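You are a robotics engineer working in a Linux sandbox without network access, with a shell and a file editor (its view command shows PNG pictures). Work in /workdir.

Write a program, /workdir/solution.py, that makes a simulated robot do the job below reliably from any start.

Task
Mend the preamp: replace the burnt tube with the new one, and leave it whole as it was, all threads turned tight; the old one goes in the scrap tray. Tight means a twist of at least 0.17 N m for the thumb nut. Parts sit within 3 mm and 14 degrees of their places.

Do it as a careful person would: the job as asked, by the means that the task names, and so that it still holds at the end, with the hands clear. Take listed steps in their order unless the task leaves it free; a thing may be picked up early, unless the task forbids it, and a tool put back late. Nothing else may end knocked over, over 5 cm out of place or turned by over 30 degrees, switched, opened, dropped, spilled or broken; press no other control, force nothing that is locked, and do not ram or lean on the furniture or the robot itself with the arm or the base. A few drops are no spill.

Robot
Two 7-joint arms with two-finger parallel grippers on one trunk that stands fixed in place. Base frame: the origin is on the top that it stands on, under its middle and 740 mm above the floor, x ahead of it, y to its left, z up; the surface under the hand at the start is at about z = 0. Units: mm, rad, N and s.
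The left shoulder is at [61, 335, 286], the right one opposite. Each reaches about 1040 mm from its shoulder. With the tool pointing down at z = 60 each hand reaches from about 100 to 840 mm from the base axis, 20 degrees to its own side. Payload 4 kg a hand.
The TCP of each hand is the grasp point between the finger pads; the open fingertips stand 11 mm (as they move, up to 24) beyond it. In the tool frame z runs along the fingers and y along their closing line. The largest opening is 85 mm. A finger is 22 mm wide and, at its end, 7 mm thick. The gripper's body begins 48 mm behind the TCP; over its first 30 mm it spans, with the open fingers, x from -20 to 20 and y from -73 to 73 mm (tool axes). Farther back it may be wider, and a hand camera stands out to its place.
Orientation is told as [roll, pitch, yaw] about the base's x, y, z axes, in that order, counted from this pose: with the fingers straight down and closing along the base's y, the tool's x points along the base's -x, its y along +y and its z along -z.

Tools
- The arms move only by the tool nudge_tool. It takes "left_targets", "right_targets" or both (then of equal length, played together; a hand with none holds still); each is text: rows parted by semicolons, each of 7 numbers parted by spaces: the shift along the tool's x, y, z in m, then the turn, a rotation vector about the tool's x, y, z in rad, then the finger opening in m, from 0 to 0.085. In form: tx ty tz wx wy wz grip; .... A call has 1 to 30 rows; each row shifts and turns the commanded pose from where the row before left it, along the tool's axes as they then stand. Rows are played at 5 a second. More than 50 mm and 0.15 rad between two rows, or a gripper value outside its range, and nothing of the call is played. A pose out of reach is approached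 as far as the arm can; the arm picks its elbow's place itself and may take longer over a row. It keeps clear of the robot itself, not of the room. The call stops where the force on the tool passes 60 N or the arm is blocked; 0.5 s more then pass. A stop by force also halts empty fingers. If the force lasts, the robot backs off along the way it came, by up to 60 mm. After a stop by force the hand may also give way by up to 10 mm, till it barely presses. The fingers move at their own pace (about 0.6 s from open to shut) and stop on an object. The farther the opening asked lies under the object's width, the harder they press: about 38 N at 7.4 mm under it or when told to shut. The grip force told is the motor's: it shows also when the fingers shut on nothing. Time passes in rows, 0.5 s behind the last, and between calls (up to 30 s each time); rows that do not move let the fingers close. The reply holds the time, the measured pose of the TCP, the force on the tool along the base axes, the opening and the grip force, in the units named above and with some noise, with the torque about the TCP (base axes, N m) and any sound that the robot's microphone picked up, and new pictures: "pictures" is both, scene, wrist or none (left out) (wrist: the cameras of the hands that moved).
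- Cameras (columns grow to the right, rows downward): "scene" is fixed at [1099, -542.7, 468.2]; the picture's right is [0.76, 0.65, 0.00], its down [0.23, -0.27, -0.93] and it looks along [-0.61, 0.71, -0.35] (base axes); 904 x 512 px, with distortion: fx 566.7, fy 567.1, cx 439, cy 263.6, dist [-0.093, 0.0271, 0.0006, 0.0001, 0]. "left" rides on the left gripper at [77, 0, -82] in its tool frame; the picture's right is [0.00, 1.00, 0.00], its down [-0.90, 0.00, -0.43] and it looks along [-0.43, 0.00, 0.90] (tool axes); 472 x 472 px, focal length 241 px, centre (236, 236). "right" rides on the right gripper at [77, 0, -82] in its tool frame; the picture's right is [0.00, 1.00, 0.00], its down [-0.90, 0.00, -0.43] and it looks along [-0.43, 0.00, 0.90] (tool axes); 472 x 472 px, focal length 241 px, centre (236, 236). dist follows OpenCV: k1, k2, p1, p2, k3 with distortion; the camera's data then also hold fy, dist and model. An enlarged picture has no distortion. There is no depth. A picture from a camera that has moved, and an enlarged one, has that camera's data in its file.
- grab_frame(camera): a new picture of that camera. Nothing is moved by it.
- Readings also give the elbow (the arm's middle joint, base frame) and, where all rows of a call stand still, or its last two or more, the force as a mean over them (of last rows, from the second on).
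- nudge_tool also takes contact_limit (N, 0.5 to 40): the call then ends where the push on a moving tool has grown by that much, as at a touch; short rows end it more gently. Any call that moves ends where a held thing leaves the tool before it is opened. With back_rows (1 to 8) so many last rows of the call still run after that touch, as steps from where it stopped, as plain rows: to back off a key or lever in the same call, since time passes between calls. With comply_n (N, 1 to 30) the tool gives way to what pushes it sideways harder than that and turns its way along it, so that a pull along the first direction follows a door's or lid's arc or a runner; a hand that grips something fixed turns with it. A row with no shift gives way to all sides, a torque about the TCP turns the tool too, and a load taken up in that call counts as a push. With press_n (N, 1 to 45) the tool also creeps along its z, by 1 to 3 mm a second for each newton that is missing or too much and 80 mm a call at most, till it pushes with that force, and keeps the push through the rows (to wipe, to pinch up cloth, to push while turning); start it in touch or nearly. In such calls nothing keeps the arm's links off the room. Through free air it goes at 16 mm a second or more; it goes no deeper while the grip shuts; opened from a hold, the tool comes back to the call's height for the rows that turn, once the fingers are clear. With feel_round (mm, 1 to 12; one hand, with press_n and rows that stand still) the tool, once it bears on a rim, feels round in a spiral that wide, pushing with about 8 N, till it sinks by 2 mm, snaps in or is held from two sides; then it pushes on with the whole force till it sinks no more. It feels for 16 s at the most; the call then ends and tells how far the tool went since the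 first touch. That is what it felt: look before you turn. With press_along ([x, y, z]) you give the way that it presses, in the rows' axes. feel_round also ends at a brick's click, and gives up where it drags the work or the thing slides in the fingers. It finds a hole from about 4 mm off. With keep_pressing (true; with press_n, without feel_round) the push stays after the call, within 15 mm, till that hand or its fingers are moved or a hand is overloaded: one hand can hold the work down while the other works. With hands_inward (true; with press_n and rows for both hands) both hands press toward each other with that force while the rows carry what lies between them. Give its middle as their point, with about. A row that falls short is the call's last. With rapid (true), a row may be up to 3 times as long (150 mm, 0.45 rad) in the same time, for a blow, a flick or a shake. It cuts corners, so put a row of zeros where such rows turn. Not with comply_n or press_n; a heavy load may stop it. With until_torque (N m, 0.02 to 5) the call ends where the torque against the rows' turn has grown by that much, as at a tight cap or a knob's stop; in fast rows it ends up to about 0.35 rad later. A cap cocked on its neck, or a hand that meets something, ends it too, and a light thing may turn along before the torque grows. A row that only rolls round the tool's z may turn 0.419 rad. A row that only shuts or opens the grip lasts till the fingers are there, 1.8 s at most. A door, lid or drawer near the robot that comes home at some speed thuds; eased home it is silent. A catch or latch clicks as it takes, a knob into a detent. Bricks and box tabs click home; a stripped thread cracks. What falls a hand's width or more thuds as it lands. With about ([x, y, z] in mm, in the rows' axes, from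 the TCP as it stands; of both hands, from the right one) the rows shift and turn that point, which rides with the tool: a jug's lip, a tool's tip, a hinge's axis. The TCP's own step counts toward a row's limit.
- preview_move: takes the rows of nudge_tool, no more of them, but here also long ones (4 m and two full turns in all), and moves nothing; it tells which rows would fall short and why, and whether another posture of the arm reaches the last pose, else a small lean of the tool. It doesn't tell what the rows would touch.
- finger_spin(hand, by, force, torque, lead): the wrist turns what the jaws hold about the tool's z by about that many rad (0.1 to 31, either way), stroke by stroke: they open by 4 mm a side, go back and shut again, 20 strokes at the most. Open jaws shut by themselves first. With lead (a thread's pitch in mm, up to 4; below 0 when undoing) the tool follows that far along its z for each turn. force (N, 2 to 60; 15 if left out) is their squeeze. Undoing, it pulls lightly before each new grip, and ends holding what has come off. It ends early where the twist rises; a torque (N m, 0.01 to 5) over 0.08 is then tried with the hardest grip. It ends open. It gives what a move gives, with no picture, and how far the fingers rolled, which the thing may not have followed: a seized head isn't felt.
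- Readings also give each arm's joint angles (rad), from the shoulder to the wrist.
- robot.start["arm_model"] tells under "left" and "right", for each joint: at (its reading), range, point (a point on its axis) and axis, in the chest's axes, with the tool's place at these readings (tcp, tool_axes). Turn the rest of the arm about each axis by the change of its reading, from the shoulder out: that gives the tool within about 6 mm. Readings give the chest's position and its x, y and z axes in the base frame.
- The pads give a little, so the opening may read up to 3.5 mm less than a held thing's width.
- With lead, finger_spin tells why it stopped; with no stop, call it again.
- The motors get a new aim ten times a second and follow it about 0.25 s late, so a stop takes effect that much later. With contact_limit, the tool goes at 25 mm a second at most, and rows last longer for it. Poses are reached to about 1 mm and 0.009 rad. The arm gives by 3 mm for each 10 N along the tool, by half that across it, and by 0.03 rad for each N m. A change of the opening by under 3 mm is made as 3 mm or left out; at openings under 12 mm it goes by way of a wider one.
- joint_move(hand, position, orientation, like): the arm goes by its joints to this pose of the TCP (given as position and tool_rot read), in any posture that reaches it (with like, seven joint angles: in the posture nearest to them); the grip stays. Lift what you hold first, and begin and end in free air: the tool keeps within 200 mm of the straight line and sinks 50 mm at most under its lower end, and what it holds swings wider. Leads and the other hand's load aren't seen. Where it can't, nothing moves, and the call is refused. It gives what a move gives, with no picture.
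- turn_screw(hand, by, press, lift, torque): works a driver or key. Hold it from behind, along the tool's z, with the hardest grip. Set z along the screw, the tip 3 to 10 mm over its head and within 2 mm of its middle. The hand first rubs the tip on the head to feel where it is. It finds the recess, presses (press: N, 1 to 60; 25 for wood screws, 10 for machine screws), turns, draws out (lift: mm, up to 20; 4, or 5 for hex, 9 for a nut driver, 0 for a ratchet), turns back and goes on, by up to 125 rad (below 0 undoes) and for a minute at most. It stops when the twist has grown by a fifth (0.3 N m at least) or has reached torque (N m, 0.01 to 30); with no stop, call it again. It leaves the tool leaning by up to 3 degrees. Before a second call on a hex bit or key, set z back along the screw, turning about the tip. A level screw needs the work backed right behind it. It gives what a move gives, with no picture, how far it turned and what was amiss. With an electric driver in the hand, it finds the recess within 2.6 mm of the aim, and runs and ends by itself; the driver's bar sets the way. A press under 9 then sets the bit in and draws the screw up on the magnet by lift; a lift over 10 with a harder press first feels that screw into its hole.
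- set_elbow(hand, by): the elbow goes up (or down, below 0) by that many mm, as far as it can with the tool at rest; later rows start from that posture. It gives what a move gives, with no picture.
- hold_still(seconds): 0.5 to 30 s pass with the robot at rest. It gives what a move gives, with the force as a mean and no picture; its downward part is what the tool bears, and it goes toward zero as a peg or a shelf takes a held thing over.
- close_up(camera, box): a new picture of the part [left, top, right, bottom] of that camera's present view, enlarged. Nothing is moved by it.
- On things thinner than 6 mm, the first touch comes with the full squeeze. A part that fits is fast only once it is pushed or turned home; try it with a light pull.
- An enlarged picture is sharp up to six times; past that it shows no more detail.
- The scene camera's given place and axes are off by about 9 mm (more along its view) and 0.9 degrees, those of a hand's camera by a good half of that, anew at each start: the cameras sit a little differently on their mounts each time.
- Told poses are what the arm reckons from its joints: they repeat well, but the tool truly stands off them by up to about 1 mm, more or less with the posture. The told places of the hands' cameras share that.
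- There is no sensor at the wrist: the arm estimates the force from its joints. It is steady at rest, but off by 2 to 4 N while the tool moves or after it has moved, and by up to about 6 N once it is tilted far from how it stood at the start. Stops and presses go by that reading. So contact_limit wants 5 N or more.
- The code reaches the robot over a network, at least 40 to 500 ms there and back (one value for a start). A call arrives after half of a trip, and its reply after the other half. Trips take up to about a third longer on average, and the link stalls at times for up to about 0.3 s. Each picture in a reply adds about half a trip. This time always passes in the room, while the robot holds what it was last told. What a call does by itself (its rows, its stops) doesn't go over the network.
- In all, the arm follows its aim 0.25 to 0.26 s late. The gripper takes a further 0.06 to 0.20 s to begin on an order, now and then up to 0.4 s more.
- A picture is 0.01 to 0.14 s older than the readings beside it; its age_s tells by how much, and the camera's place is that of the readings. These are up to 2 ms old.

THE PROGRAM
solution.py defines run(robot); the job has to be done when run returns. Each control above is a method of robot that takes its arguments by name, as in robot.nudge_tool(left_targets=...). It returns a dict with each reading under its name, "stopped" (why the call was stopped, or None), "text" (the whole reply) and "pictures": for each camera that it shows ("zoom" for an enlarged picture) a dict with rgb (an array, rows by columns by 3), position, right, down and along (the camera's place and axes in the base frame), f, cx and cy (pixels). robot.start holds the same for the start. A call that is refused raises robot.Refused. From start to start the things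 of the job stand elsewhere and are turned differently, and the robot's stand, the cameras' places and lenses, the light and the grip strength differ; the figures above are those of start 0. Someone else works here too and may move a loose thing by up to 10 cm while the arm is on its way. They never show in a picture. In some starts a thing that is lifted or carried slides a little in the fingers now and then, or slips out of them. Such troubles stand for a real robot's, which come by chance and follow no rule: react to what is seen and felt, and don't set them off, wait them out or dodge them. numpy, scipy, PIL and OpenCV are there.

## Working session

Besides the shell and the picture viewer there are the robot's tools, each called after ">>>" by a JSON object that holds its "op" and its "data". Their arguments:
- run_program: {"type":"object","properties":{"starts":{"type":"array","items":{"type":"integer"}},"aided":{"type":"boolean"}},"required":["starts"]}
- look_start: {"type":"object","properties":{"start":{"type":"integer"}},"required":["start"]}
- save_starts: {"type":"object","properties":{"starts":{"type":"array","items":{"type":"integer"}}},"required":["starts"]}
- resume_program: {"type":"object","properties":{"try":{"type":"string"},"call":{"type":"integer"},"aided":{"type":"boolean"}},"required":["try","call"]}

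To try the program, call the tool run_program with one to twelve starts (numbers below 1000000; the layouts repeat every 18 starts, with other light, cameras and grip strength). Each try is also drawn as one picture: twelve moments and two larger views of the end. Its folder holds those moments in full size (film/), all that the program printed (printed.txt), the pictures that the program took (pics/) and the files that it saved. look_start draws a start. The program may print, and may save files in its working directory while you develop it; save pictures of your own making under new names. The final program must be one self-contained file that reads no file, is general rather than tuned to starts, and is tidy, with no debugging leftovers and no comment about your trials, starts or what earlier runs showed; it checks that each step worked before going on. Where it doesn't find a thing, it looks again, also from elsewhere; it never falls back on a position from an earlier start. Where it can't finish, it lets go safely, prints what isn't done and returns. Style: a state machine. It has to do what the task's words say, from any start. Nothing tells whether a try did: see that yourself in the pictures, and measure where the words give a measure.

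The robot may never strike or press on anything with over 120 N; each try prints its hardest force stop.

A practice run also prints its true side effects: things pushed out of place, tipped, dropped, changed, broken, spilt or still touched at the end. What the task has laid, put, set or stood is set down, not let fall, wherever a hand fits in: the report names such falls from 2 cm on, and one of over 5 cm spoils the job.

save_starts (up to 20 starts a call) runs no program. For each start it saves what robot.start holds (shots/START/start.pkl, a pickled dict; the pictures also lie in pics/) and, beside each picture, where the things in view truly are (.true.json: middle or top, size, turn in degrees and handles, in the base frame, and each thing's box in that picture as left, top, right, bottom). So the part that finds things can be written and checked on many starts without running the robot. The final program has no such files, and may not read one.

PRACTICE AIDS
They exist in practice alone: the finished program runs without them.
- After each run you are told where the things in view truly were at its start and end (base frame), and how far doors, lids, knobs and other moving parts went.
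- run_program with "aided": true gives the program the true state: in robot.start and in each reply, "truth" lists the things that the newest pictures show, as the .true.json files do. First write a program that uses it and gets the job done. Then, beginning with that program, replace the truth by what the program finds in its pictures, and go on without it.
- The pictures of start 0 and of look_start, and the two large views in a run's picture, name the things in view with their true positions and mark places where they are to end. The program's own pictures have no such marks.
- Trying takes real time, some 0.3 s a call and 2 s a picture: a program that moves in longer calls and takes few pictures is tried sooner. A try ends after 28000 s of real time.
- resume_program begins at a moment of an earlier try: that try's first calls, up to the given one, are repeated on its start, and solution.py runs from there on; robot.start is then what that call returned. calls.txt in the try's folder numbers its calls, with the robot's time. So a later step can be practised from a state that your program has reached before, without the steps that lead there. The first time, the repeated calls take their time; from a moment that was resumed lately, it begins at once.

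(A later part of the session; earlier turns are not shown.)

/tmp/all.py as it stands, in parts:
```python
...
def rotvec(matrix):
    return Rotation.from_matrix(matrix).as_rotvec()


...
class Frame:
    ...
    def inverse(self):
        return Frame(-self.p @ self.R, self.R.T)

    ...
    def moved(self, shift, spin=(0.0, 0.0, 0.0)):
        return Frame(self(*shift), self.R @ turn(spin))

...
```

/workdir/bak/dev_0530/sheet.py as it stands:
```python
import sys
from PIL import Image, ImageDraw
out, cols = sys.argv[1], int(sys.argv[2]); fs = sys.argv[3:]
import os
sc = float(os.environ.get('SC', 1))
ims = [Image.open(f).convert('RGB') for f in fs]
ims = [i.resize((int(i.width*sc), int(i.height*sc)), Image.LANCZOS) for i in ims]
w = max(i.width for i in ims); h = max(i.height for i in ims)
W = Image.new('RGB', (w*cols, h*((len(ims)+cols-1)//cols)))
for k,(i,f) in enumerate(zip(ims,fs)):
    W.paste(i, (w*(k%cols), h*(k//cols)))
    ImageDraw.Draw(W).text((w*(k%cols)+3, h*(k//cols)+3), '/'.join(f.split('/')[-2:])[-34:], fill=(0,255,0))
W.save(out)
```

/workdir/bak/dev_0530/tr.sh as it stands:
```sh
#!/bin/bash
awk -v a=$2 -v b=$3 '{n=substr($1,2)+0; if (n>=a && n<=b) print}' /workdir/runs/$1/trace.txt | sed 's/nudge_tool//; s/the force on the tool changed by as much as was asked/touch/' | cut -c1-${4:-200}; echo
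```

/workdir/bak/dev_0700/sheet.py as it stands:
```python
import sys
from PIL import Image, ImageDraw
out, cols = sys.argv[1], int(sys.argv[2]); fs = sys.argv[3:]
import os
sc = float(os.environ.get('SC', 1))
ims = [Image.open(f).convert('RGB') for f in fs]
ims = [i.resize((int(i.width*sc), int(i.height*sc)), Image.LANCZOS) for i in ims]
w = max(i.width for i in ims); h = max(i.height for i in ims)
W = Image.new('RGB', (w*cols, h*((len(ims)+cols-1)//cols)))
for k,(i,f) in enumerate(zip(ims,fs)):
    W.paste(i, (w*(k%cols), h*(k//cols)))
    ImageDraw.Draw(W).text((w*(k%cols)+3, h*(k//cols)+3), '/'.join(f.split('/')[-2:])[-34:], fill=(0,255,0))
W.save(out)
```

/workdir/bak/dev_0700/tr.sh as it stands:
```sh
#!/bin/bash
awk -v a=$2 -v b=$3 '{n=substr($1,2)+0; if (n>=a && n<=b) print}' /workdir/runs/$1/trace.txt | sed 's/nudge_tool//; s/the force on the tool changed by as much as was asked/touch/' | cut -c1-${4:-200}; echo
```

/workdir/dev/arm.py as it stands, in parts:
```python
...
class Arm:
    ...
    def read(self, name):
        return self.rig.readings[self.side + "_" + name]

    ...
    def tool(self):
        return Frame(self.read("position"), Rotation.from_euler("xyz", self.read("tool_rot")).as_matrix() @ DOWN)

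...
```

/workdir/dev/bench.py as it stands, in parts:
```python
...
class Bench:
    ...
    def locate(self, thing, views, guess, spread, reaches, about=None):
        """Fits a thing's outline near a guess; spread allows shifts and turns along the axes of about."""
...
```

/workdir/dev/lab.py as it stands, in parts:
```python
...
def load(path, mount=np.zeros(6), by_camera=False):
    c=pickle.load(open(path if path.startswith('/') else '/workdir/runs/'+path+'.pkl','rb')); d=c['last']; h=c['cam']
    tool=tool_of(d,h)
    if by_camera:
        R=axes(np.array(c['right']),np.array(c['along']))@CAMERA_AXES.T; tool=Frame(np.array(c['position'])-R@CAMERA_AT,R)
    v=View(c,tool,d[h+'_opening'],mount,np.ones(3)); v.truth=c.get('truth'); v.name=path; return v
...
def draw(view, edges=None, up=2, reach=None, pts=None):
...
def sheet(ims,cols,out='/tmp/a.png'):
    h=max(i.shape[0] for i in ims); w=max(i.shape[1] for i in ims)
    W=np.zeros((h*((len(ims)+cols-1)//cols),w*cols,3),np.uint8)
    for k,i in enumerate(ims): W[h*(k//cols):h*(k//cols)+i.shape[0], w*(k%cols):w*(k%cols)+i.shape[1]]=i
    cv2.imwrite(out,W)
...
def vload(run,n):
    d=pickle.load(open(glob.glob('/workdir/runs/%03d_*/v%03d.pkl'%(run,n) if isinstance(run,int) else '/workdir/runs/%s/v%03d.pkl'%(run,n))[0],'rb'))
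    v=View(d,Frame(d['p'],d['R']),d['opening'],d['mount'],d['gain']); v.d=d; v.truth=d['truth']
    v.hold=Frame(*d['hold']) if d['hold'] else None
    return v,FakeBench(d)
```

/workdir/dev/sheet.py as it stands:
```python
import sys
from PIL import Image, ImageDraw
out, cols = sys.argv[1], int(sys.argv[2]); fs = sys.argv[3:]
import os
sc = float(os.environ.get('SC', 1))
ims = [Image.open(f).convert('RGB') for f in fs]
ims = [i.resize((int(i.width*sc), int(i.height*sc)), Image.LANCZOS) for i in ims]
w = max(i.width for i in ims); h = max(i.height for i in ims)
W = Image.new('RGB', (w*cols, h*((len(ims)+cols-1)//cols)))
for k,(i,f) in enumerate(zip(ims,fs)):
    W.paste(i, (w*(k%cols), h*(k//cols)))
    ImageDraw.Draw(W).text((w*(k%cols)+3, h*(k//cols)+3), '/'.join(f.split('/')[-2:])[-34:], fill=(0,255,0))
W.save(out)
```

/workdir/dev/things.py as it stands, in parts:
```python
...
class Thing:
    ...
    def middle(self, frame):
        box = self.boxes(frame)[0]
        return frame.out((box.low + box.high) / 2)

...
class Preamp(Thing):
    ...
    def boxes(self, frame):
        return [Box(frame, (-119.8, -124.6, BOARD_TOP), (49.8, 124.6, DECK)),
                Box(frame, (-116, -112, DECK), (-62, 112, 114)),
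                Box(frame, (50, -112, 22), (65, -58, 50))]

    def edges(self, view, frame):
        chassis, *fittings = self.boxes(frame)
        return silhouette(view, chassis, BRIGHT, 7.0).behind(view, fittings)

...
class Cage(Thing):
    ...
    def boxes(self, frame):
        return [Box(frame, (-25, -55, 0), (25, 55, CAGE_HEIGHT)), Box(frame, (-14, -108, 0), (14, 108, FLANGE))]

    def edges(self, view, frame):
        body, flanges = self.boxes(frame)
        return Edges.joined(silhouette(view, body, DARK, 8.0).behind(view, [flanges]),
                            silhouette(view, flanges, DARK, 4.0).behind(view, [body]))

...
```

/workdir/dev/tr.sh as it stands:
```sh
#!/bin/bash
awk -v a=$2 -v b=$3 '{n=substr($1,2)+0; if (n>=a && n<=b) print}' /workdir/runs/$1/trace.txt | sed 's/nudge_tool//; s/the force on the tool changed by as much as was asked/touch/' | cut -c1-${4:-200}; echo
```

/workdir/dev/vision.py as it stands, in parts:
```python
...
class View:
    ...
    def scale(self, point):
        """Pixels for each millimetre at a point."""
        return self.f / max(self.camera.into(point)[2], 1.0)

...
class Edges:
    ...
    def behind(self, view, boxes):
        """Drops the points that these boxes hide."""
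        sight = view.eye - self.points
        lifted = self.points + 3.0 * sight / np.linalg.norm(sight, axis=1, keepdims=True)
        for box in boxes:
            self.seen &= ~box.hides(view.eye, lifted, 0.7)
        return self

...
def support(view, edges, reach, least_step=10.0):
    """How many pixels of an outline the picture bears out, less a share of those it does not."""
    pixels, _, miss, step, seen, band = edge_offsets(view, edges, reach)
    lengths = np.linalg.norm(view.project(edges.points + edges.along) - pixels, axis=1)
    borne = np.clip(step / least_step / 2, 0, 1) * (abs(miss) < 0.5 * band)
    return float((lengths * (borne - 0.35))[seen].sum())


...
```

```bash
cd /workdir/dev && ./tr.sh 068_start165 20 42 220; R=/workdir/runs/068_start165; SC=0.9 python3 sheet.py /tmp/a.png 3 $R/f005* $R/f007* $R/f008* $R/f009* $R/f038* $R/f040*
```

```text
c20 t47.8  right 11 {} p [533.2 -48.4 219.2] yaw 1.65 tilt 0.01 off [-1.3  0.4 -0.8] 0.009 F [ 2.3 -1.3 -0.3] Mz 0.11 o 85.2 g 0.0 j [ 0.21  0.74 -0.67  1.21  0.45  1.34  0.8 ] | 
c22 t53.1  right 13 {} p [ 558.4 -190.6  259.7] yaw 0.28 tilt 0.01 off [-0.8  0.1 -0.3] 0.006 F [ 1.6  0.3 -0.6] Mz 0.03 o 85.2 g 0.0 j [ 0.07  0.56 -0.35  1.28  0.19  1.34 -0.13] | 
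c24 t56.2  right 8 {} p [ 453.1 -211.5  123.4] yaw 0.31 tilt 0.00 off [-1.6 -0.7  0.1] 0.006 F [ 0.8 -3.1 -0.9] Mz 0.13 o 85.2 g 0.1 j [ 0.04  0.51 -0.36  1.89  0.25  0.78 -0.22] | 
c26 t62.7  right 19 {} p [ 447.2 -200.4   76.6] yaw 2.36 tilt 0.52 off [-0.6 -0.9  0. ] 0.003 F [ 1.  -0.9  0.2] Mz 0.14 o 48.0 g 0.0 j [ 0.41  0.65 -0.41  2.11  1.19  0.84  0.6 ] | 
c28 t64.2  right 2 {} p [ 446.9 -200.3   76.6] yaw 2.37 tilt 0.58 off [-1.6 -1.  -0. ] 0.008 F [ 1.6  1.  -0.5] Mz -0.10 o 37.2 g 0.0 j [ 0.47  0.67 -0.39  2.12  1.23  0.89  0.53] | 
c29 t65.2  right 2 {} p [ 448.3 -199.3   76.1] yaw 2.37 tilt 0.59 off [-0.1 -0.  -0.5] 0.009 F [0.5 0.2 1.8] Mz 0.04 o 37.2 g 0.1 j [ 0.48  0.68 -0.38  2.12  1.25  0.89  0.51] | 
c30 t67.9  right 10 {'contact_limit': 9.0} p [ 449.4 -198.3   36.6] yaw 2.37 tilt 0.59 off [ 1.   1.  -0.1] 0.010 F [ 1.6 -1.4  0.1] Mz 0.09 o 37.2 g 0.1 j [ 0.51  0.78 -0.34  2.13  1.36  0.85  0.37] | 
c31 t69.4  right 2 {} p [ 449.  -198.7   36.2] yaw 2.37 tilt 0.59 off [ 0.6  0.6 -0.5] 0.010 F [ 1.3 -1.1 -0.2] Mz 0.10 o 26.4 g 35.1 j [ 0.51  0.78 -0.34  2.13  1.36  0.85  0.37] | 
c32 t70.6  right 3 {} p [ 449. -199.   52.] yaw 2.37 tilt 0.59 off [ 0.6  0.3 -0.6] 0.008 F [ 1.9 -0.9 -2.7] Mz -0.15 o 26.4 g 35.5 j [ 0.5   0.74 -0.35  2.13  1.32  0.86  0.42] | 
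c33 t75.0  right 18 {} p [ 561.5 -202.7  109. ] yaw 1.78 tilt 1.04 off [-0.   1.   0.4] 0.008 F [1.4 0.1 2. ] Mz 0.26 o 26.8 g 35.9 j [-0.75  1.39 -1.17  1.38  0.16  1.09  1.73] | 
c35 t79.7  right 3 {} p [ 561.9 -201.9   98.2] yaw 1.77 tilt 0.80 off [0.3 0.7 0.6] 0.011 F [ 1.3 -0.3  0.6] Mz 0.14 o 26.8 g 36.7 j [-0.69  1.23 -1.09  1.46  0.24  0.99  1.62] | 
c36 t83.5  right 16 {'contact_limit': 7.0} p [ 562.5 -201.7   81.4] yaw 1.77 tilt 0.80 off [0.9 0.9 7.8] 0.012 F [ 2.1 -0.1  4.9] Mz 0.30 o 26.8 g 36.4 j [-0.68  1.26 -1.07  1.46  0.25  0.97  1.64] | 
c37 t84.9  right 2 {} p [ 562.1 -201.4   80.7] yaw 1.76 tilt 0.80 off [-0.4  0.3 -0.7] 0.008 F [ 1.9 -0.2  1. ] Mz 0.22 o 42.4 g 0.2 j [-0.68  1.25 -1.07  1.45  0.25  0.97  1.63] | 
c38 t87.0  right 7 {} p [ 562.3 -201.6  151.2] yaw 1.76 tilt 0.80 off [-0.2  0.1 -0.2] 0.007 F [ 1.2 -0.2 -1.3] Mz 0.10 o 42.4 g 0.0 j [-0.69  1.15 -1.12  1.43  0.19  1.07  1.58] | 
c39 t93.5  right 28 {} p [553.8 -84.5 113.7] yaw -1.57 tilt 0.01 off [-0.2  0.2 -1.3] 0.006 F [ 0.2 -2.6 -0.3] Mz 0.16 o 36.4 g 0.1 j [ 0.58  0.76  0.22  1.4  -0.17  1.01 -1.91] | 
c42 t95.3  right 2 {} p [554.  -83.4 113.9] yaw -1.58 tilt 0.01 off [-0.3 -0.1 -1.1] 0.005 F [ 0.1 -2.7  0.4] Mz 0.05 o 31.6 g 0.1 j [ 0.58  0.76  0.22  1.39 -0.17  1.02 -1.92] | 
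```

View /tmp/a.png

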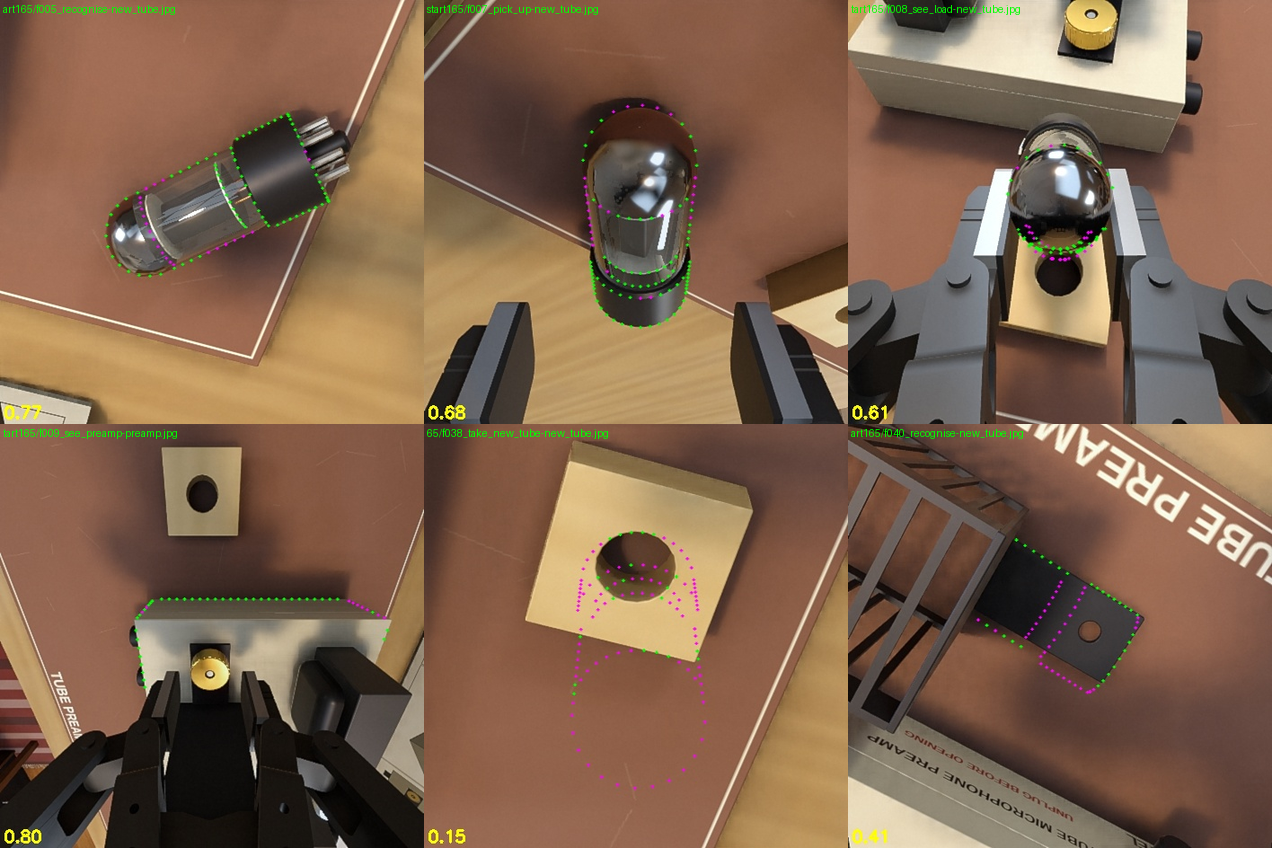

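```bash
cd /workdir/dev && R=/workdir/runs/068_start165; ls $R/pics | head -30; ls $R/film; python3 - <<'E'
import pickle, cv2, numpy as np
R='/workdir/runs/068_start165/'
v=pickle.load(open(R+'v010.pkl','rb'))
print({k:(x.shape if hasattr(x,'shape') and x.size>20 else x) for k,x in v.items() if k not in('things',)})
print(v['things'])
im=cv2.resize(v['rgb'][:,:,::-1],None,fx=2,fy=2,interpolation=cv2.INTER_CUBIC)
f=cv2.resize(cv2.imread(R+'f008_see_load-new_tube.jpg'),None,fx=2,fy=2)
cv2.imwrite('/tmp/a.png',np.hstack([im[100:750,200:750],f[100:750,200:750]]))
E
cat lab.py
```

```text
000_left.json
000_left.png
000_right.json
000_right.png
000_scene.json
000_scene.png
012_left.json
012_left.png
014_left.json
014_left.png
017_left.json
017_left.png
022_right.json
022_right.png
025_right.json
025_right.png
028_right.json
028_right.png
031_right.json
031_right.png
033_zoom.json
033_zoom.png
036_zoom.json
036_zoom.png
045_zoom.json
045_zoom.png
053_right.json
053_right.png
054_zoom.json
054_zoom.png
00_0s.png
01_31s.png
02_53s.png
03_107s.png
04_152s.png
05_198s.png
06_256s.png
07_343s.png
08_430s.png
09_597s.png
10_739s.png
11_907s.png
{'rgb': (472, 472, 3), 'f': 459.4, 'cx': np.float64(239.8), 'cy': np.float64(116.1), 'p': array([ 561.5, -202.7,  109. ]), 'R': array([[-0.10555974,  0.98253912, -0.15321235],
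       [ 0.49332725,  0.18551926,  0.84982988],
       [ 0.86341494,  0.014124  , -0.50429669]]), 'opening': 26.8, 'mount': array([ 3.55376511e+00,  1.98869132e-01, -6.12036697e-01, -4.12834491e-03,
        4.62756672e-03, -4.50262042e-05]), 'gain': array([0.97624085, 0.98853562, 1.03621696]), 'truth': None, 'hold': (array([-34.48263153,  -0.25512434,  35.46913736]), array([[-0.5031914 , -0.00563669,  0.86415661],
       [ 0.00105403,  0.99997398,  0.00713635],
       [-0.86417435,  0.0045018 , -0.50317236]]))}
{'preamp': (array([554.02875512,   9.2865524 ,   0.        ]), array([[ 9.99999834e-01,  5.75328267e-04,  0.00000000e+00],
       [-5.75328267e-04,  9.99999834e-01,  0.00000000e+00],
       [ 0.00000000e+00,  0.00000000e+00,  1.00000000e+00]]), None), 'tube holder': (array([ 559.23039969, -190.61274226,   25.        ]), array([[ 0.9999624 , -0.00867161,  0.        ],
       [ 0.00867161,  0.9999624 ,  0.        ],
       [ 0.        ,  0.        ,  1.        ]]), None), 'scrap tray': (array([558.49160008, 216.97159906,  13.        ]), array([[ 0.99999002, -0.00446827,  0.        ],
       [ 0.00446827,  0.99999002,  0.        ],
       [ 0.        ,  0.        ,  1.        ]]), None), 'cage': (array([554.02875512,   9.2865524 ,  63.        ]), array([[ 9.99999834e-01,  5.75328267e-04,  0.00000000e+00],
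       [-5.75328267e-04,  9.99999834e-01,  0.00000000e+00],
       [ 0.00000000e+00,  0.00000000e+00,  1.00000000e+00]]), 'fitted'), 'right thumb nut': (array([553.97467426, -84.71343204,  81.        ]), array([[ 9.99999834e-01,  5.75328267e-04,  0.00000000e+00],
       [-5.75328267e-04,  9.99999834e-01,  0.00000000e+00],
       [ 0.00000000e+00,  0.00000000e+00,  1.00000000e+00]]), 'tight'), 'left thumb nut': (array([554.08283598, 103.28653684,  81.        ]), array([[ 9.99999834e-01,  5.75328267e-04,  0.00000000e+00],
       [-5.75328267e-04,  9.99999834e-01,  0.00000000e+00],
       [ 0.00000000e+00,  0.00000000e+00,  1.00000000e+00]]), 'tight')}
import pickle, json, glob, os, time, sys
for _f in ('geometry.py','vision.py','things.py','arm.py','bench.py','job.py'):
    if os.path.exists('/workdir/dev/'+_f): exec(compile(open('/workdir/dev/'+_f).read(),_f,'exec'))
np.set_printoptions(precision=2, suppress=True, linewidth=190)
def tool_of(d,h): return Frame(d[h+'_position'], Rotation.from_euler('xyz',d[h+'_tool_rot']).as_matrix()@DOWN)
def load(path, mount=np.zeros(6), by_camera=False):
    c=pickle.load(open(path if path.startswith('/') else '/workdir/runs/'+path+'.pkl','rb')); d=c['last']; h=c['cam']
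    tool=tool_of(d,h)
    if by_camera:
        R=axes(np.array(c['right']),np.array(c['along']))@CAMERA_AXES.T; tool=Frame(np.array(c['position'])-R@CAMERA_AT,R)
    v=View(c,tool,d[h+'_opening'],mount,np.ones(3)); v.truth=c.get('truth'); v.name=path; return v
def shot(s,h):
    d=pickle.load(open('/workdir/shots/%d/start.pkl'%s,'rb')); return View(d['pictures'][h],tool_of(d,h),d[h+'_opening'],np.zeros(6),np.ones(3))
def shot_truth(s):
    T=json.load(open(glob.glob('/workdir/shots/%d/pics/*scene*.true.json'%s)[0])); return T if isinstance(T,list) else T.get('things',T)
def amp_truth(T):
    c=[t for t in T if t['name']=='tube preamp'][0]; y=math.radians(c['yaw']-90); p=vec(*c['centre'])+28*heading(y); return level(p[0],p[1],0,y)
def draw(view, edges=None, up=2, reach=None, pts=None):
    im=cv2.resize(view.image.astype(np.uint8)[:,:,::-1],None,fx=up,fy=up,interpolation=cv2.INTER_CUBIC).copy()
    P=lambda q:(int((q[0]+.5)*up*16-8),int((q[1]+.5)*up*16-8))
    if edges is not None:
        px,n,miss,step,seen,band=edge_offsets(view,edges,reach or 0.5)
        for q,nn,m,s,ok in zip(px,n,miss,step,seen):
            if not ok: continue
            good=s>8 and abs(m)<0.5*band
            cv2.circle(im,P(q),20,(0,255,0) if good else (255,0,255),-1,cv2.LINE_AA,4)
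    if pts is not None:
        for q in view.project(np.atleast_2d(pts)): cv2.drawMarker(im,(P(q)[0]//16,P(q)[1]//16),(255,255,0),cv2.MARKER_CROSS,9)
    return im
def sheet(ims,cols,out='/tmp/a.png'):
    h=max(i.shape[0] for i in ims); w=max(i.shape[1] for i in ims)
    W=np.zeros((h*((len(ims)+cols-1)//cols),w*cols,3),np.uint8)
    for k,i in enumerate(ims): W[h*(k//cols):h*(k//cols)+i.shape[0], w*(k%cols):w*(k%cols)+i.shape[1]]=i
    cv2.imwrite(out,W)
def wire(im, proj, box, col=(0,255,0), up=1):
    c=np.array([[ (box.low,box.high)[(i>>k)&1][k] for k in range(3)] for i in range(8)]); q=(proj(box.frame.out(c))+.5)*up
    for i in range(8):
        for k in range(3):
            if not (i>>k)&1: cv2.line(im,tuple(q[i].astype(int)),tuple(q[i|1<<k].astype(int)),col,1,cv2.LINE_AA)
class FakeBench(Bench):
    def __init__(self, d):
        class R: pass
        r=R(); r.start=pickle.load(open('/workdir/shots/0/start.pkl','rb')); Bench.__init__(self,r)
        for t in self.things:
            if t.name in d['things']:
                p,Rm,st=d['things'][t.name]; t.frame=Frame(p,Rm); t.status=st
        self.station=self.preamp.frame
def vload(run,n):
    d=pickle.load(open(glob.glob('/workdir/runs/%03d_*/v%03d.pkl'%(run,n) if isinstance(run,int) else '/workdir/runs/%s/v%03d.pkl'%(run,n))[0],'rb'))
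    v=View(d,Frame(d['p'],d['R']),d['opening'],d['mount'],d['gain']); v.d=d; v.truth=d['truth']
    v.hold=Frame(*d['hold']) if d['hold'] else None
    return v,FakeBench(d)
```

View /tmp/a.png

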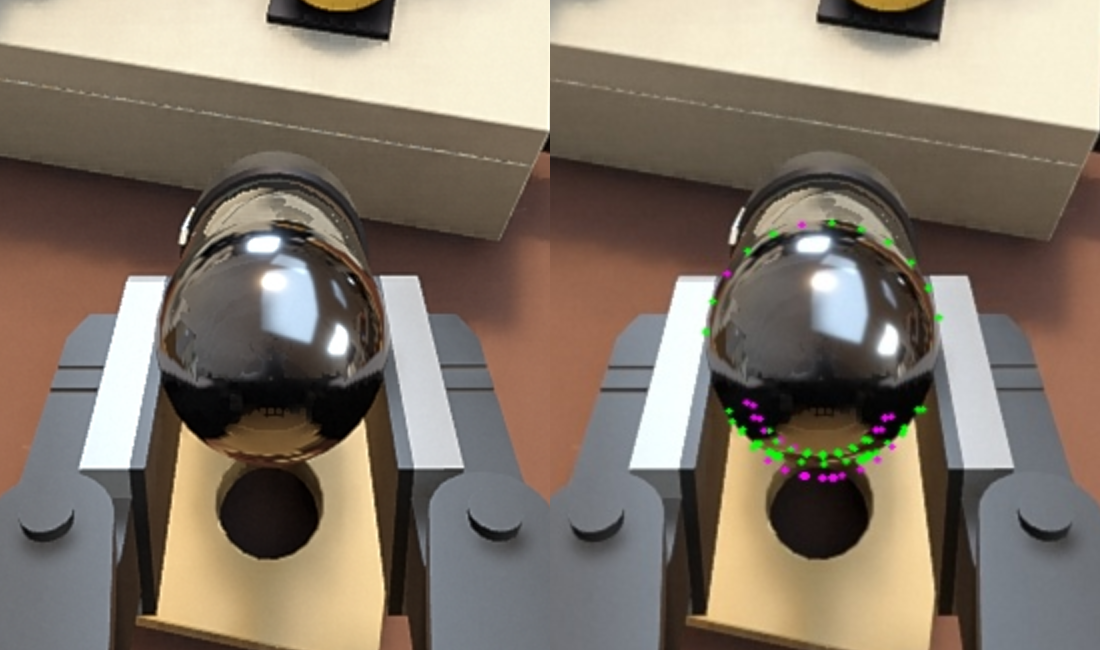

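View /workdir/runs/068_start165/film.png

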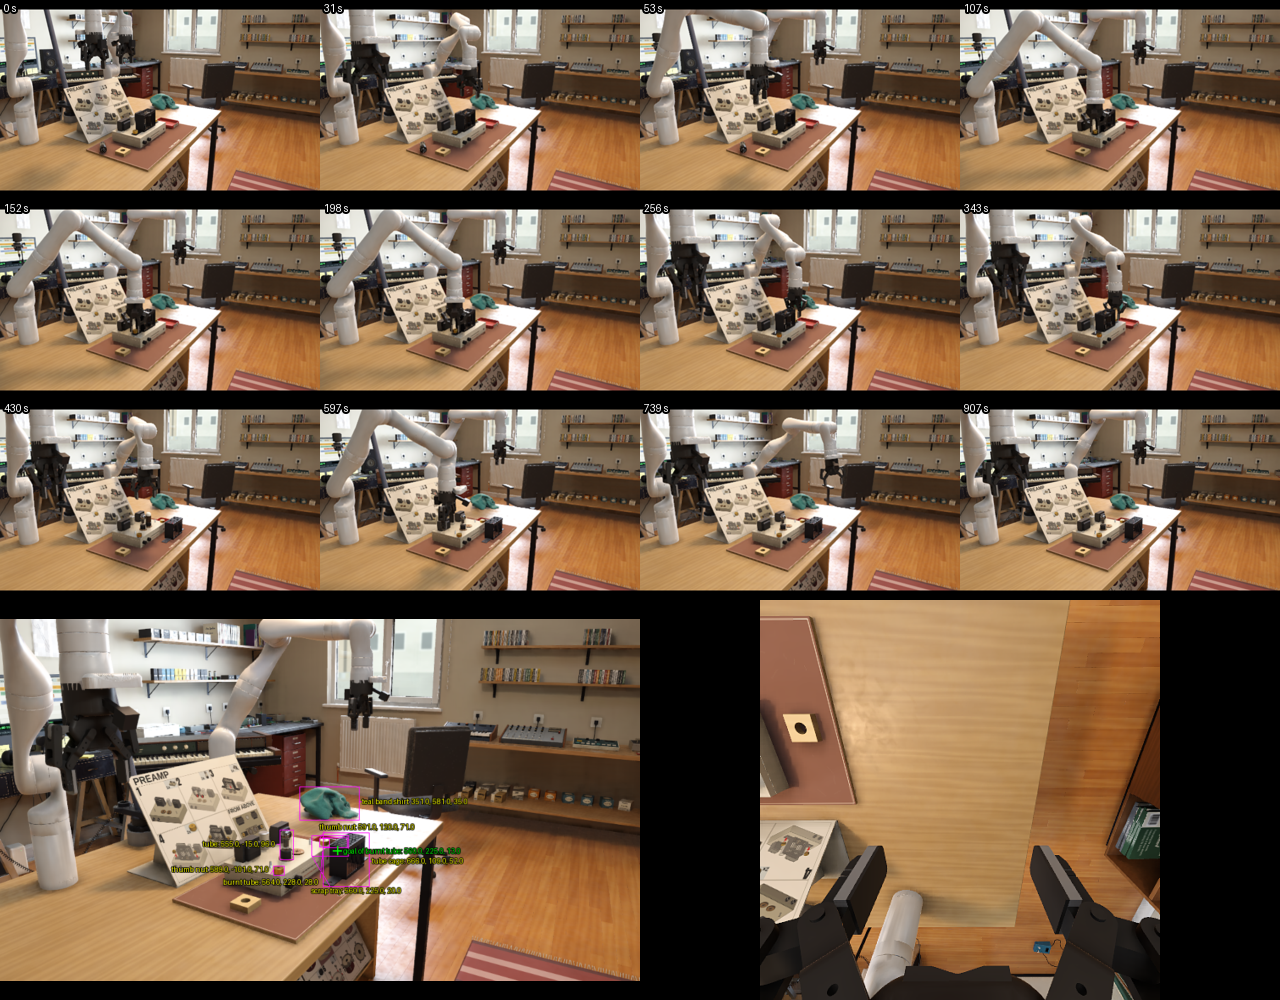

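```bash
cd /workdir/dev && cat vision.py
```

```text
# ---------------------------------------------------------------- pictures and edge fitting

CAMERA_AT = vec(77.0, 0.0, -82.0)
CAMERA_AXES = axes(vec(0.0, 1.0, 0.0), vec(-0.4305, 0.0, 0.9026))
BRIGHT, DARK, ANY = unit([1, 1, 1]), unit([-1, -1, -1]), np.zeros(3)
RED, COOL = unit([0.85, -0.45, -0.15]), vec(-2.0, 0.0, 2.0)

# Middle and spread of each paint in log brightness, warmth and redness.
PALETTE = {"brown": [(4.65, 0.48, 0.16), (0.45, 0.13, 0.08)],
           "wood": [(5.05, 0.50, -0.11), (0.40, 0.15, 0.08)],
           "cream": [(5.30, 0.12, -0.04), (0.28, 0.11, 0.07)],
           "white": [(5.58, 0.03, -0.02), (0.08, 0.10, 0.07)],
           "grey": [(4.55, 0.08, 0.02), (0.28, 0.14, 0.08)],
           "black": [(3.75, 0.02, 0.02), (0.40, 0.16, 0.10)],
           "red": [(4.85, 0.76, 0.60), (0.45, 0.25, 0.18)],
           "brass": [(5.05, 1.05, -0.42), (0.45, 0.35, 0.20)]}


class View:
    """A hand camera's picture, placed by the tool's pose and the camera's mount."""

    def __init__(self, picture, tool, opening, mount, gain):
        self.image = picture["rgb"].astype(np.float32)
        self.f, self.centre = picture["f"], vec(picture["cx"], picture["cy"]) - 0.5
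        self.tool, self.gripper, self.gain, self.blurs = tool, gripper_boxes(tool, opening), gain, {}
        self.place(mount)

    def place(self, mount):
        self.camera = Frame(self.tool(*(CAMERA_AT + mount[:3])),
                            self.tool.R @ turn(mount[3:]) @ CAMERA_AXES)
        self.eye = self.camera.p

    def project(self, points):
        local = self.camera.into(points)
        return self.centre + self.f * local[..., :2] / np.maximum(local[..., 2:], 1.0)

    def scale(self, point):
        """Pixels for each millimetre at a point."""
        return self.f / max(self.camera.into(point)[2], 1.0)

    def shows(self, points, boxes=(), margin=1.5):
        pixels = self.project(points)
        seen = ((pixels > 2) & (pixels < vec(*self.image.shape[1::-1]) - 3)).all(axis=-1)
        seen &= self.camera.into(points)[..., 2] > 20
        for box in self.gripper + list(boxes):
            seen &= ~box.hides(self.eye, points, margin)
        return seen

    def blurred(self, sigma):
        sigma = round(sigma, 1)
        if sigma not in self.blurs:
            self.blurs[sigma] = cv2.GaussianBlur(self.image, (0, 0), sigma)
        return self.blurs[sigma]

    def colours(self, points, sigma=0.7):
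        return sample(self.blurred(sigma), self.project(points))


def sample(image, pixels):
    """Interpolated values of an image at an array of (column, row) places."""
    flat = pixels.reshape(-1, 2)
    planes = [map_coordinates(plane, flat.T[::-1], order=1, mode="nearest")
              for plane in np.moveaxis(np.atleast_3d(image), 2, 0)]
    return np.stack(planes, axis=-1).reshape(pixels.shape[:-1] + (-1,))


class Edges:
    """Model edge points, each with its piece of the edge and a direction toward the inner side."""

    def __init__(self, points, along, inward, contrast, seen=True):
        self.points = points
        self.along, self.inward, self.contrast = (np.broadcast_to(a, points.shape)
                                                  for a in (along, inward, contrast))
        self.seen = np.broadcast_to(seen, len(points)).copy()

    @staticmethod
    def joined(*parts):
        return Edges(*(np.concatenate([getattr(part, name) for part in parts])
                       for name in ("points", "along", "inward", "contrast", "seen")))

    def behind(self, view, boxes):
        """Drops the points that these boxes hide."""
        sight = view.eye - self.points
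        lifted = self.points + 3.0 * sight / np.linalg.norm(sight, axis=1, keepdims=True)
        for box in boxes:
            self.seen &= ~box.hides(view.eye, lifted, 0.7)
        return self

    def normals(self, view):
        """Their places in a picture, and the unit normals that point to the inner side there."""
        pixels = view.project(self.points)
        along = view.project(self.points + 0.1 * self.along) - pixels
        normals = along[:, ::-1] * vec(-1, 1) / (np.linalg.norm(along, axis=1, keepdims=True) + 1e-9)
        side = ((view.project(self.points + 0.1 * self.inward) - pixels) * normals).sum(axis=1)
        return pixels, normals * np.where(side < 0, -1, 1)[:, None]


def segment(a, b, inner, contrast, count, seen=True):
    share = (np.arange(count)[:, None] + 1) / (count + 1)
    return Edges(a + share * (b - a), (b - a) / count, unit(inner - (a + b) / 2), contrast, seen)


def ring(frame, radius, height, contrast, count=40):
    """A circle round a frame's z axis."""
    angle = np.arange(count) * 2 * math.pi / count
    radial = np.outer(np.cos(angle), frame.R[:, 0]) + np.outer(np.sin(angle), frame.R[:, 1])
    along = np.cross(frame.R[:, 2], radial) * radius * angle[1]
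    return Edges(frame(0, 0, height) + radius * radial, along, -radial, contrast)


def rim(view, frame, radius, height, end, contrast, count=40):
    """The part of a cylinder's upper (end=1) or lower (-1) rim that lies on its silhouette."""
    edges = ring(frame, radius, height, contrast, count)
    sight = edges.points - view.eye
    wall_seen = (sight * edges.inward).sum(axis=1) > 0
    face_seen = end * (sight @ frame.R[:, 2]) < 0
    edges.seen &= wall_seen != face_seen
    edges.inward = edges.inward - end * frame.R[:, 2]
    return edges


def flanks(view, frame, radius, low, high, contrast, count=8):
    """The two straight sides of a cylinder's silhouette."""
    eye = frame.into(view.eye)
    spread = math.acos(min(radius / math.hypot(*eye[:2]), 1.0))
    parts = []
    for angle in (bearing(eye) - spread, bearing(eye) + spread):
        x, y, _ = radius * heading(angle)
        parts.append(segment(frame(x, y, low), frame(x, y, high), frame(0, 0, (low + high) / 2), contrast, count))
    return Edges.joined(*parts)


def dome(view, frame, radius, height, contrast, count=24):
    """The silhouette of a half ball on a frame's z axis."""
    sight = frame(0, 0, height) - view.eye
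    share = radius ** 2 / (sight @ sight)
    facing = Frame(frame(0, 0, height) - share * sight, axes(frame.R @ vec(0.1, 0.2, 1.0), sight))
    edges = ring(facing, radius * math.sqrt(max(1 - share, 0.01)), 0.0, contrast, count)
    edges.seen &= frame.into(edges.points)[:, 2] > height
    return edges


def rectangle(frame, low, high, height, contrast, pitch=10.0, inset=0.0):
    """A level outline; inset leaves out rounded corners."""
    corners = [frame(x, y, height) for x, y in (low, (high[0], low[1]), high, (low[0], high[1]))]
    parts = []
    for a, b in zip(corners, corners[1:] + corners[:1]):
        cut = inset * unit(b - a)
        count = max(1, round(np.linalg.norm(b - a) / pitch + 0.01))
        parts.append(segment(a + cut, b - cut, np.mean(corners, axis=0), contrast, count))
    return Edges.joined(*parts)


def silhouette(view, box, contrast, pitch=10.0):
    """The edges of a box that part a seen face from an unseen one."""
    eye, corners = box.frame.into(view.eye), (box.low, box.high)
    middle = box.frame.out((box.low + box.high) / 2)
    facing = (eye < box.low, eye > box.high)
    parts = []
    for k, i, j in ((0, 1, 2), (1, 2, 0), (2, 0, 1)):
        for s, t in ((0, 0), (0, 1), (1, 0), (1, 1)):
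            ends = np.array(corners)
            ends[:, i], ends[:, j] = corners[s][i], corners[t][j]
            count = max(1, round((box.high[k] - box.low[k]) / pitch + 0.01))
            parts.append(segment(*box.frame.out(ends), middle, contrast, count, facing[s][i] != facing[t][j]))
    return Edges.joined(*parts)


def edge_offsets(view, edges, reach):
    """For each model point: its pixel, its normal, the way to the best edge on it, and that edge's step."""
    pixels, normals = edges.normals(view)
    reach = max(reach * view.scale(edges.points.mean(axis=0)), 2.0)
    pace = max(reach / 12, 0.35)
    sigma = max(pace, view.f / 1100, 0.6)
    offsets = np.arange(-math.ceil(reach / pace) - 2, math.ceil(reach / pace) + 3) * pace
    lines = pixels[:, None] + offsets[:, None] * normals[:, None]
    image, aside = view.blurred(sigma), 2 * sigma * normals[:, None, ::-1] * vec(-1, 1)
    profile = sum(sample(image, lines + k * aside) for k in (-1, 0, 1)) / 3
    slope = np.gradient(profile, axis=1) / pace * 2.5 * math.hypot(sigma, 0.8)
    step = np.where(edges.contrast.any(axis=1)[:, None], (slope * edges.contrast[:, None]).sum(axis=2),
                    np.linalg.norm(slope, axis=2))
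    peak = (step[:, 1:-1] >= step[:, :-2]) & (step[:, 1:-1] > step[:, 2:])
    merit = peak * np.sqrt(np.clip(step[:, 1:-1], 0, None)) * np.exp(-(offsets[1:-1] / reach) ** 2)
    best, rows = merit.argmax(axis=1) + 1, np.arange(len(pixels))
    before, top, after = (step[rows, best + k] for k in (-1, 0, 1))
    fine = np.clip(0.5 * (after - before) / np.maximum(2 * top - before - after, 1e-6), -0.5, 0.5)
    seen = edges.seen & view.shows(edges.points)
    return pixels, normals, offsets[best] + fine * pace, top * (merit.max(axis=1) > 0), seen, reach


def fit(views, outline, guess, spread, reaches, least_step=10.0):
    """Draws a model's outline onto the pictures' edges; gives its parameters and the share that fits."""
    guess, spread = np.array(guess, float), np.array(spread, float)
    state, share = np.zeros(len(guess)), 0.0
    for reach in reaches:
        slopes, misses, weights, bands = [], [], [], []
        for view in views:
            edges = outline(guess + state * spread, view)
            pixels, normals, miss, step, seen, band = edge_offsets(view, edges, reach)
            columns = [((view.project(outline(guess + (state + nudge) * spread, view).points) - pixels)
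                        * normals).sum(axis=1) / 1e-3 for nudge in np.eye(len(guess)) * 1e-3]
            slopes.append(np.column_stack(columns)[seen])
            misses.append(miss[seen])
            weights.append(np.clip(step[seen] / least_step - 0.5, 0, 1))
            bands.append(np.full(seen.sum(), band))
        slopes, misses, weights, bands = map(np.concatenate, (slopes, misses, weights, bands))
        if len(misses) < 12:
            return guess, 0.0
        change = np.zeros(len(guess))
        for width in (1.0, 0.6, 0.4, 0.3, 0.3):
            left = misses - slopes @ change
            trust = weights / (1 + (left / (width * bands)) ** 2) ** 2 / (0.5 * bands) ** 2
            change = np.linalg.solve(slopes.T @ (trust[:, None] * slopes) + np.eye(len(guess)),
                                     slopes.T @ (trust * misses) - state)
        state += change
        share = float(np.mean(weights * (abs(misses - slopes @ change) < 0.5 * bands)))
    return guess + state * spread, share


def support(view, edges, reach, least_step=10.0):
    """How many pixels of an outline the picture bears out, less a share of those it does not."""
    pixels, _, miss, step, seen, band = edge_offsets(view, edges, reach)
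    lengths = np.linalg.norm(view.project(edges.points + edges.along) - pixels, axis=1)
    borne = np.clip(step / least_step / 2, 0, 1) * (abs(miss) < 0.5 * band)
    return float((lengths * (borne - 0.35))[seen].sum())


def paints(colours):
    """How likely each colour is each paint of the palette, along a new last axis."""
    red, green, blue = np.moveaxis(np.log(colours + 15), -1, 0)
    shade = np.stack([(red + green + blue) / 3, red - blue, red - 2 * green + blue], axis=-1)
    centres, spreads = np.moveaxis(np.array(list(PALETTE.values())), 1, 0)
    odds = np.exp(-0.5 * (((shade[..., None, :] - centres) / spreads) ** 2).sum(axis=-1)) + 1e-5
    return odds / odds.sum(axis=-1, keepdims=True)


def likeness(chances, names):
    """From -1 to 1: whether these are the named paints, or with "not" in front any others."""
    names = names.split()
    value = 2 * chances[..., [name in names for name in PALETTE]].sum(axis=-1) - 1
    return -value if names[0] == "not" else value


def search(views, patches, middle, radius, pitch, yaws, boxes=(), count=3):
    """Level frames near a place at which a pattern of painted patches best matches, best first."""
    inner = math.ceil(radius / pitch)
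    margin = math.ceil(max(np.hypot(*points.T[:2]).max() for points, _ in patches) / pitch) + 1
    span = np.arange(-inner - margin, inner + margin + 1) * pitch
    grid = np.stack(np.meshgrid(middle[0] + span, middle[1] + span, [0.0], indexing="ij"), axis=-1)[:, :, 0]
    size, scores = 2 * inner + 1, np.zeros((len(yaws), 2 * inner + 1, 2 * inner + 1))
    for points, names in patches:
        plane, total, number = grid + points[0, 2] * UP, 0.0, 0
        for view in views:
            blur = max(0.5, 0.35 * pitch * view.scale(at_height(middle, points[0, 2])))
            seen = view.shows(plane, boxes)
            total, number = total + seen * likeness(paints(view.gain * view.colours(plane, blur)), names), number + seen
        match = total / np.maximum(number, 1) / len(points) / len(patches)
        for score, yaw in zip(scores, yaws):
            for i, j, _ in np.round(points @ yawed(yaw).T / pitch).astype(int) + margin:
                score += match[i:i + size, j:j + size]
    found = []
    for _ in range(count):
        k, i, j = np.unravel_index(scores.argmax(), scores.shape)
        found.append((level(*grid[i + margin, j + margin], yaws[k]), float(scores[k, i, j])))
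        near = margin // 2 + 1
        scores[:, max(i - near, 0):i + near + 1, max(j - near, 0):j + near + 1] = -1
    return found
```

```bash
cd /workdir/dev && cat > t26.py <<'E'
exec(open('lab.py').read())
v,b=vload('068_start165',10)
t=b.new; t.status='held'
others=b.boxes(t)
res=[]
for tilt in np.radians(np.arange(-60,61,5)):
    best=None
    gs=[v.tool.moved((x,0,z),(0,tilt,0))@v.hold for x in range(-15,16,5) for z in range(-4,21,4)]
    m=lambda f,r:support(v,t.edges(v,f).behind(v,others),r)/v.scale(f.p)
    gs=sorted(gs,key=lambda g:-m(g,3.0))[:4]
    for g in gs:
        f,s=b.locate(t,[v],g,t.play,t.reaches,v.tool)
        r=(m(f,1.3),s,f)
        if best is None or r[0]>best[0]: best=r
    f=best[2]; h=v.tool.inverse()@f
    print('%4.0f'%np.degrees(tilt),'merit %.1f share %.2f'%best[:2],'tilt',np.degrees(rotvec(h.R@v.hold.R.T)),'mid',t.middle(h)-t.middle(v.hold), 'n', t.edges(v,f).behind(v,others).seen.sum())
    res.append(best)
best=max(res,key=lambda r:r[0])
sheet([draw(v,t.edges(v,best[2]).behind(v,others),2,1.3)],1)
E
python3 t26.py; grep -h "see_load:new_tube" /workdir/runs/0[56]*/log.txt | grep -v " 0\.[0-9]  *-*[0-3]\.[0-9] " | awk '{print}' | grep SLID | head -40
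```

```text
 -60 merit 19.9 share 0.47 tilt [  0.02 -57.74   0.01] mid [-11.62  -0.03 -14.99] n 96
 -55 merit 25.9 share 0.52 tilt [  0.04 -51.39  -0.01] mid [-12.03  -0.08 -13.74] n 96
 -50 merit 26.0 share 0.47 tilt [  0.09 -49.62   0.2 ] mid [-22.24  -0.14  -6.16] n 96
 -45 merit 27.0 share 0.49 tilt [  0.01 -42.23  -0.06] mid [-11.12  -0.02 -13.61] n 97
 -40 merit 41.8 share 0.57 tilt [ -0.02 -41.22   0.03] mid [-10.53   0.04 -13.91] n 97
 -35 merit 39.0 share 0.48 tilt [  0.07 -33.01   0.18] mid [-10.61  -0.08 -10.36] n 97
 -30 merit 33.3 share 0.52 tilt [  0.05 -33.89  -0.05] mid [ 1.05 -0.06 16.24] n 97
 -25 merit 38.0 share 0.55 tilt [ -0.01 -26.46  -0.12] mid [-1.81 -0.01 18.24] n 97
 -20 merit 34.0 share 0.48 tilt [  0.03 -16.56  -0.07] mid [-13.11  -0.04  20.06] n 108
 -15 merit 26.1 share 0.39 tilt [ -0.01 -13.36   0.  ] mid [11.4   0.01 14.63] n 108
 -10 merit 38.3 share 0.47 tilt [-0.03 -3.39 -0.13] mid [-5.4   0.01 11.21] n 107
  -5 merit 52.7 share 0.54 tilt [-0.17  0.02 -0.34] mid [-5.88  0.07  2.2 ] n 107
   0 merit 52.1 share 0.54 tilt [-0.18  0.29 -0.42] mid [-5.43  0.03  1.71] n 107
   5 merit 64.7 share 0.54 tilt [-0.21 14.83 -0.1 ] mid [-4.71  0.23  8.35] n 108
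  10 merit 79.7 share 0.61 tilt [ 0.3  14.13  0.01] mid [-5.88 -0.41  8.68] n 105
  15 merit 94.0 share 0.62 tilt [ 0.18 13.85 -0.06] mid [-1.36 -0.28  4.32] n 107
  20 merit 60.9 share 0.60 tilt [ 0.45 22.34  0.19] mid [ 7.16 -0.39  7.53] n 108
  25 merit 122.1 share 0.83 tilt [ 0.01 27.67 -0.25] mid [ 2.93 -0.18  7.8 ] n 104
  30 merit 117.6 share 0.86 tilt [ 0.01 28.11 -0.26] mid [ 2.96 -0.2   7.91] n 104
  35 merit 108.3 share 0.58 tilt [ 0.15 30.98 -0.17] mid [ 9.86 -0.26  9.92] n 108
  40 merit 117.7 share 0.81 tilt [-0.03 39.51 -0.33] mid [ 7.04 -0.23  9.91] n 106
  45 merit 120.7 share 0.82 tilt [-0.04 39.1  -0.23] mid [ 7.58 -0.18  9.02] n 106
  50 merit 61.8 share 0.44 tilt [-0.06 49.84 -0.21] mid [11.19 -0.11 10.65] n 107
  55 merit 60.3 share 0.53 tilt [ 0.36 44.28  0.02] mid [11.98 -0.35 -1.95] n 107
  60 merit 39.0 share 0.45 tilt [ 0.01 58.25 -0.01] mid [11.84 -0.03 -8.96] n 106
   fit004 v004 see_load:new_tube 0.41 [-14.6  -0.2  12.8] [ 0.5  6.  -0.2] SLID
   fit008 v013 see_load:new_tube 0.77 [-4.4 -0.5  7.5] [ 0.3 -7.8 -0.5] SLID
   fit008 v010 see_load:new_tube 0.86 [ 2.6 -0.3  7.7] [  0.1 -17.7  -0.6] SLID
   fit008 v010 see_load:new_tube 0.91 [ 6.2  0.  15.6] [-0.   0.1  0.1] SLID
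   fit008 v010 see_load:new_tube 0.85 [ 3.2  0.2 -4.3] [0.  2.6 0.4] SLID
   fit008 v010 see_load:new_tube 0.61 [-1.5 -0.3  4.4] [ 0.2 13.9 -0.1] SLID
```

```bash
cd /workdir/dev && cat >> t26.py <<'E'
ims=[draw(v,t.edges(v,res[k][2]).behind(v,others),2,1.3)[150:650,270:680] for k in (17,18,20,21)]
sheet(ims,4)
E
python3 t26.py >/dev/null; cat geometry.py
```

```text
import collections
import functools
import itertools
import math
import re

import cv2
import numpy as np
from scipy.ndimage import map_coordinates
from scipy.spatial.transform import Rotation

UP = np.array([0.0, 0.0, 1.0])
DOWN = np.diag([-1.0, 1.0, -1.0])


def vec(*values):
    return np.array(values, float)


def unit(v):
    return np.asarray(v, float) / np.linalg.norm(v)


def turn(rotvec):
    return Rotation.from_rotvec(rotvec).as_matrix()


def rotvec(matrix):
    return Rotation.from_matrix(matrix).as_rotvec()


def yawed(angle):
    return turn([0.0, 0.0, angle])


def heading(angle):
    return vec(math.cos(angle), math.sin(angle), 0.0)


def bearing(v):
    return math.atan2(v[1], v[0])


def wrap(angle):
    return (angle + math.pi) % (2 * math.pi) - math.pi


def at_height(p, z):
    return vec(p[0], p[1], z)


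def axes(x, z):
    """The frame with this z axis whose x axis is nearest to x."""
    z = unit(z)
    x = unit(x - np.dot(x, z) * z)
    return np.column_stack([x, np.cross(z, x), z])


def hand_down(camera_bearing):
    """The tool pointing down, with its camera standing out toward this bearing."""
    return axes(heading(camera_bearing), -UP)


class Frame:
    """A place and three axes."""

    def __init__(self, p, R):
        self.p, self.R = np.array(p, float), R

    def __call__(self, *point):
        return self.p + self.R @ vec(*point)

    def out(self, points):
        return self.p + np.asarray(points, float) @ self.R.T

    def into(self, points):
        return (np.asarray(points, float) - self.p) @ self.R

    def __matmul__(self, other):
        return Frame(self.out(other.p), self.R @ other.R)

    def inverse(self):
        return Frame(-self.p @ self.R, self.R.T)

    def lifted(self, height):
        return Frame(self.p + height * UP, self.R)

    def moved(self, shift, spin=(0.0, 0.0, 0.0)):
        return Frame(self(*shift), self.R @ turn(spin))

    @property
    def yaw(self):
        return bearing(self.R[:, 0])


def level(x, y, z, yaw):
    return Frame(vec(x, y, z), yawed(yaw))


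ORIGIN = level(0, 0, 0, 0)


def near_by(frame, distance, first_bearing=0.0):
    """The frame, and six more shifted level from it in opposite pairs."""
    shifts = [distance * heading(first_bearing + k * math.pi / 3) for k in (0, 3, 1, 4, 2, 5)]
    return [frame] + [Frame(frame.p + shift, frame.R) for shift in shifts]


class Box:
    def __init__(self, frame, low, high):
        self.frame, self.low, self.high = frame, vec(*low), vec(*high)

    def distance(self, points):
        """Signed distance of points from the box."""
        local = self.frame.into(points)
        gap = np.maximum(self.low - local, local - self.high)
        return np.linalg.norm(np.maximum(gap, 0), axis=-1) + np.minimum(gap.max(axis=-1), 0)

    def points(self, pitch):
        """A lattice of points over the box."""
        spans = [np.linspace(a, b, 2 + int((b - a) / pitch)) for a, b in zip(self.low, self.high)]
        return self.frame.out(np.stack(np.meshgrid(*spans), axis=-1).reshape(-1, 3))

    def hides(self, eye, points, margin=0.0):
        """Which points lie behind the box as seen from the eye."""
        start = self.frame.into(eye)
        ray = self.frame.into(points) - start + 1e-9
        a, b = (self.low - margin - start) / ray, (self.high + margin - start) / ray
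        enter, leave = np.minimum(a, b).max(axis=-1), np.maximum(a, b).min(axis=-1)
        return (enter < leave) & (enter < 1) & (leave > 0)


def finger_length(opening):
    """How far the fingertips stand beyond the TCP."""
    return float(np.interp(opening, [0, 25, 50, 70, 85], [24.0, 23.5, 20.5, 16.0, 11.0]))


def gripper_boxes(tool, opening):
    half, tip = opening / 2, finger_length(opening)
    boxes = [Box(tool, (-38, -45, -300), (38, 45, -75)), Box(tool, (-20, -40, -80), (20, 40, -47))]
    for near, far, width, back, front in ((half, half + 7.5, 11, tip - 38, tip),
                                          (half, half + 13, 8, tip - 38, tip - 9),
                                          (half, half + 22, 14, tip - 55, tip - 30),
                                          (12, 52 + half / 2, 20, -80, tip - 54)):
        boxes += [Box(tool, (-width, near, back), (width, far, front)),
                  Box(tool, (-width, -far, back), (width, -near, front))]
    return boxes


@functools.lru_cache(maxsize=None)
def hand_points(opening):
    """Points all over the gripper, its camera and its fittings, in the tool's frame."""
    body, palm, *fingers = gripper_boxes(ORIGIN, opening)
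    fittings = [Box(ORIGIN, (62, -18, -112), (98, 18, -72)), Box(ORIGIN, (-58, -22, -128), (-38, 22, -78)),
                Box(ORIGIN, (38, -35, -180), (85, 35, -145))]
    return np.vstack([box.points(45.0) for box in [body] + fittings] + [box.points(14.0) for box in fingers[:4]]
                     + [box.points(25.0) for box in fingers[4:] + [palm]])
```

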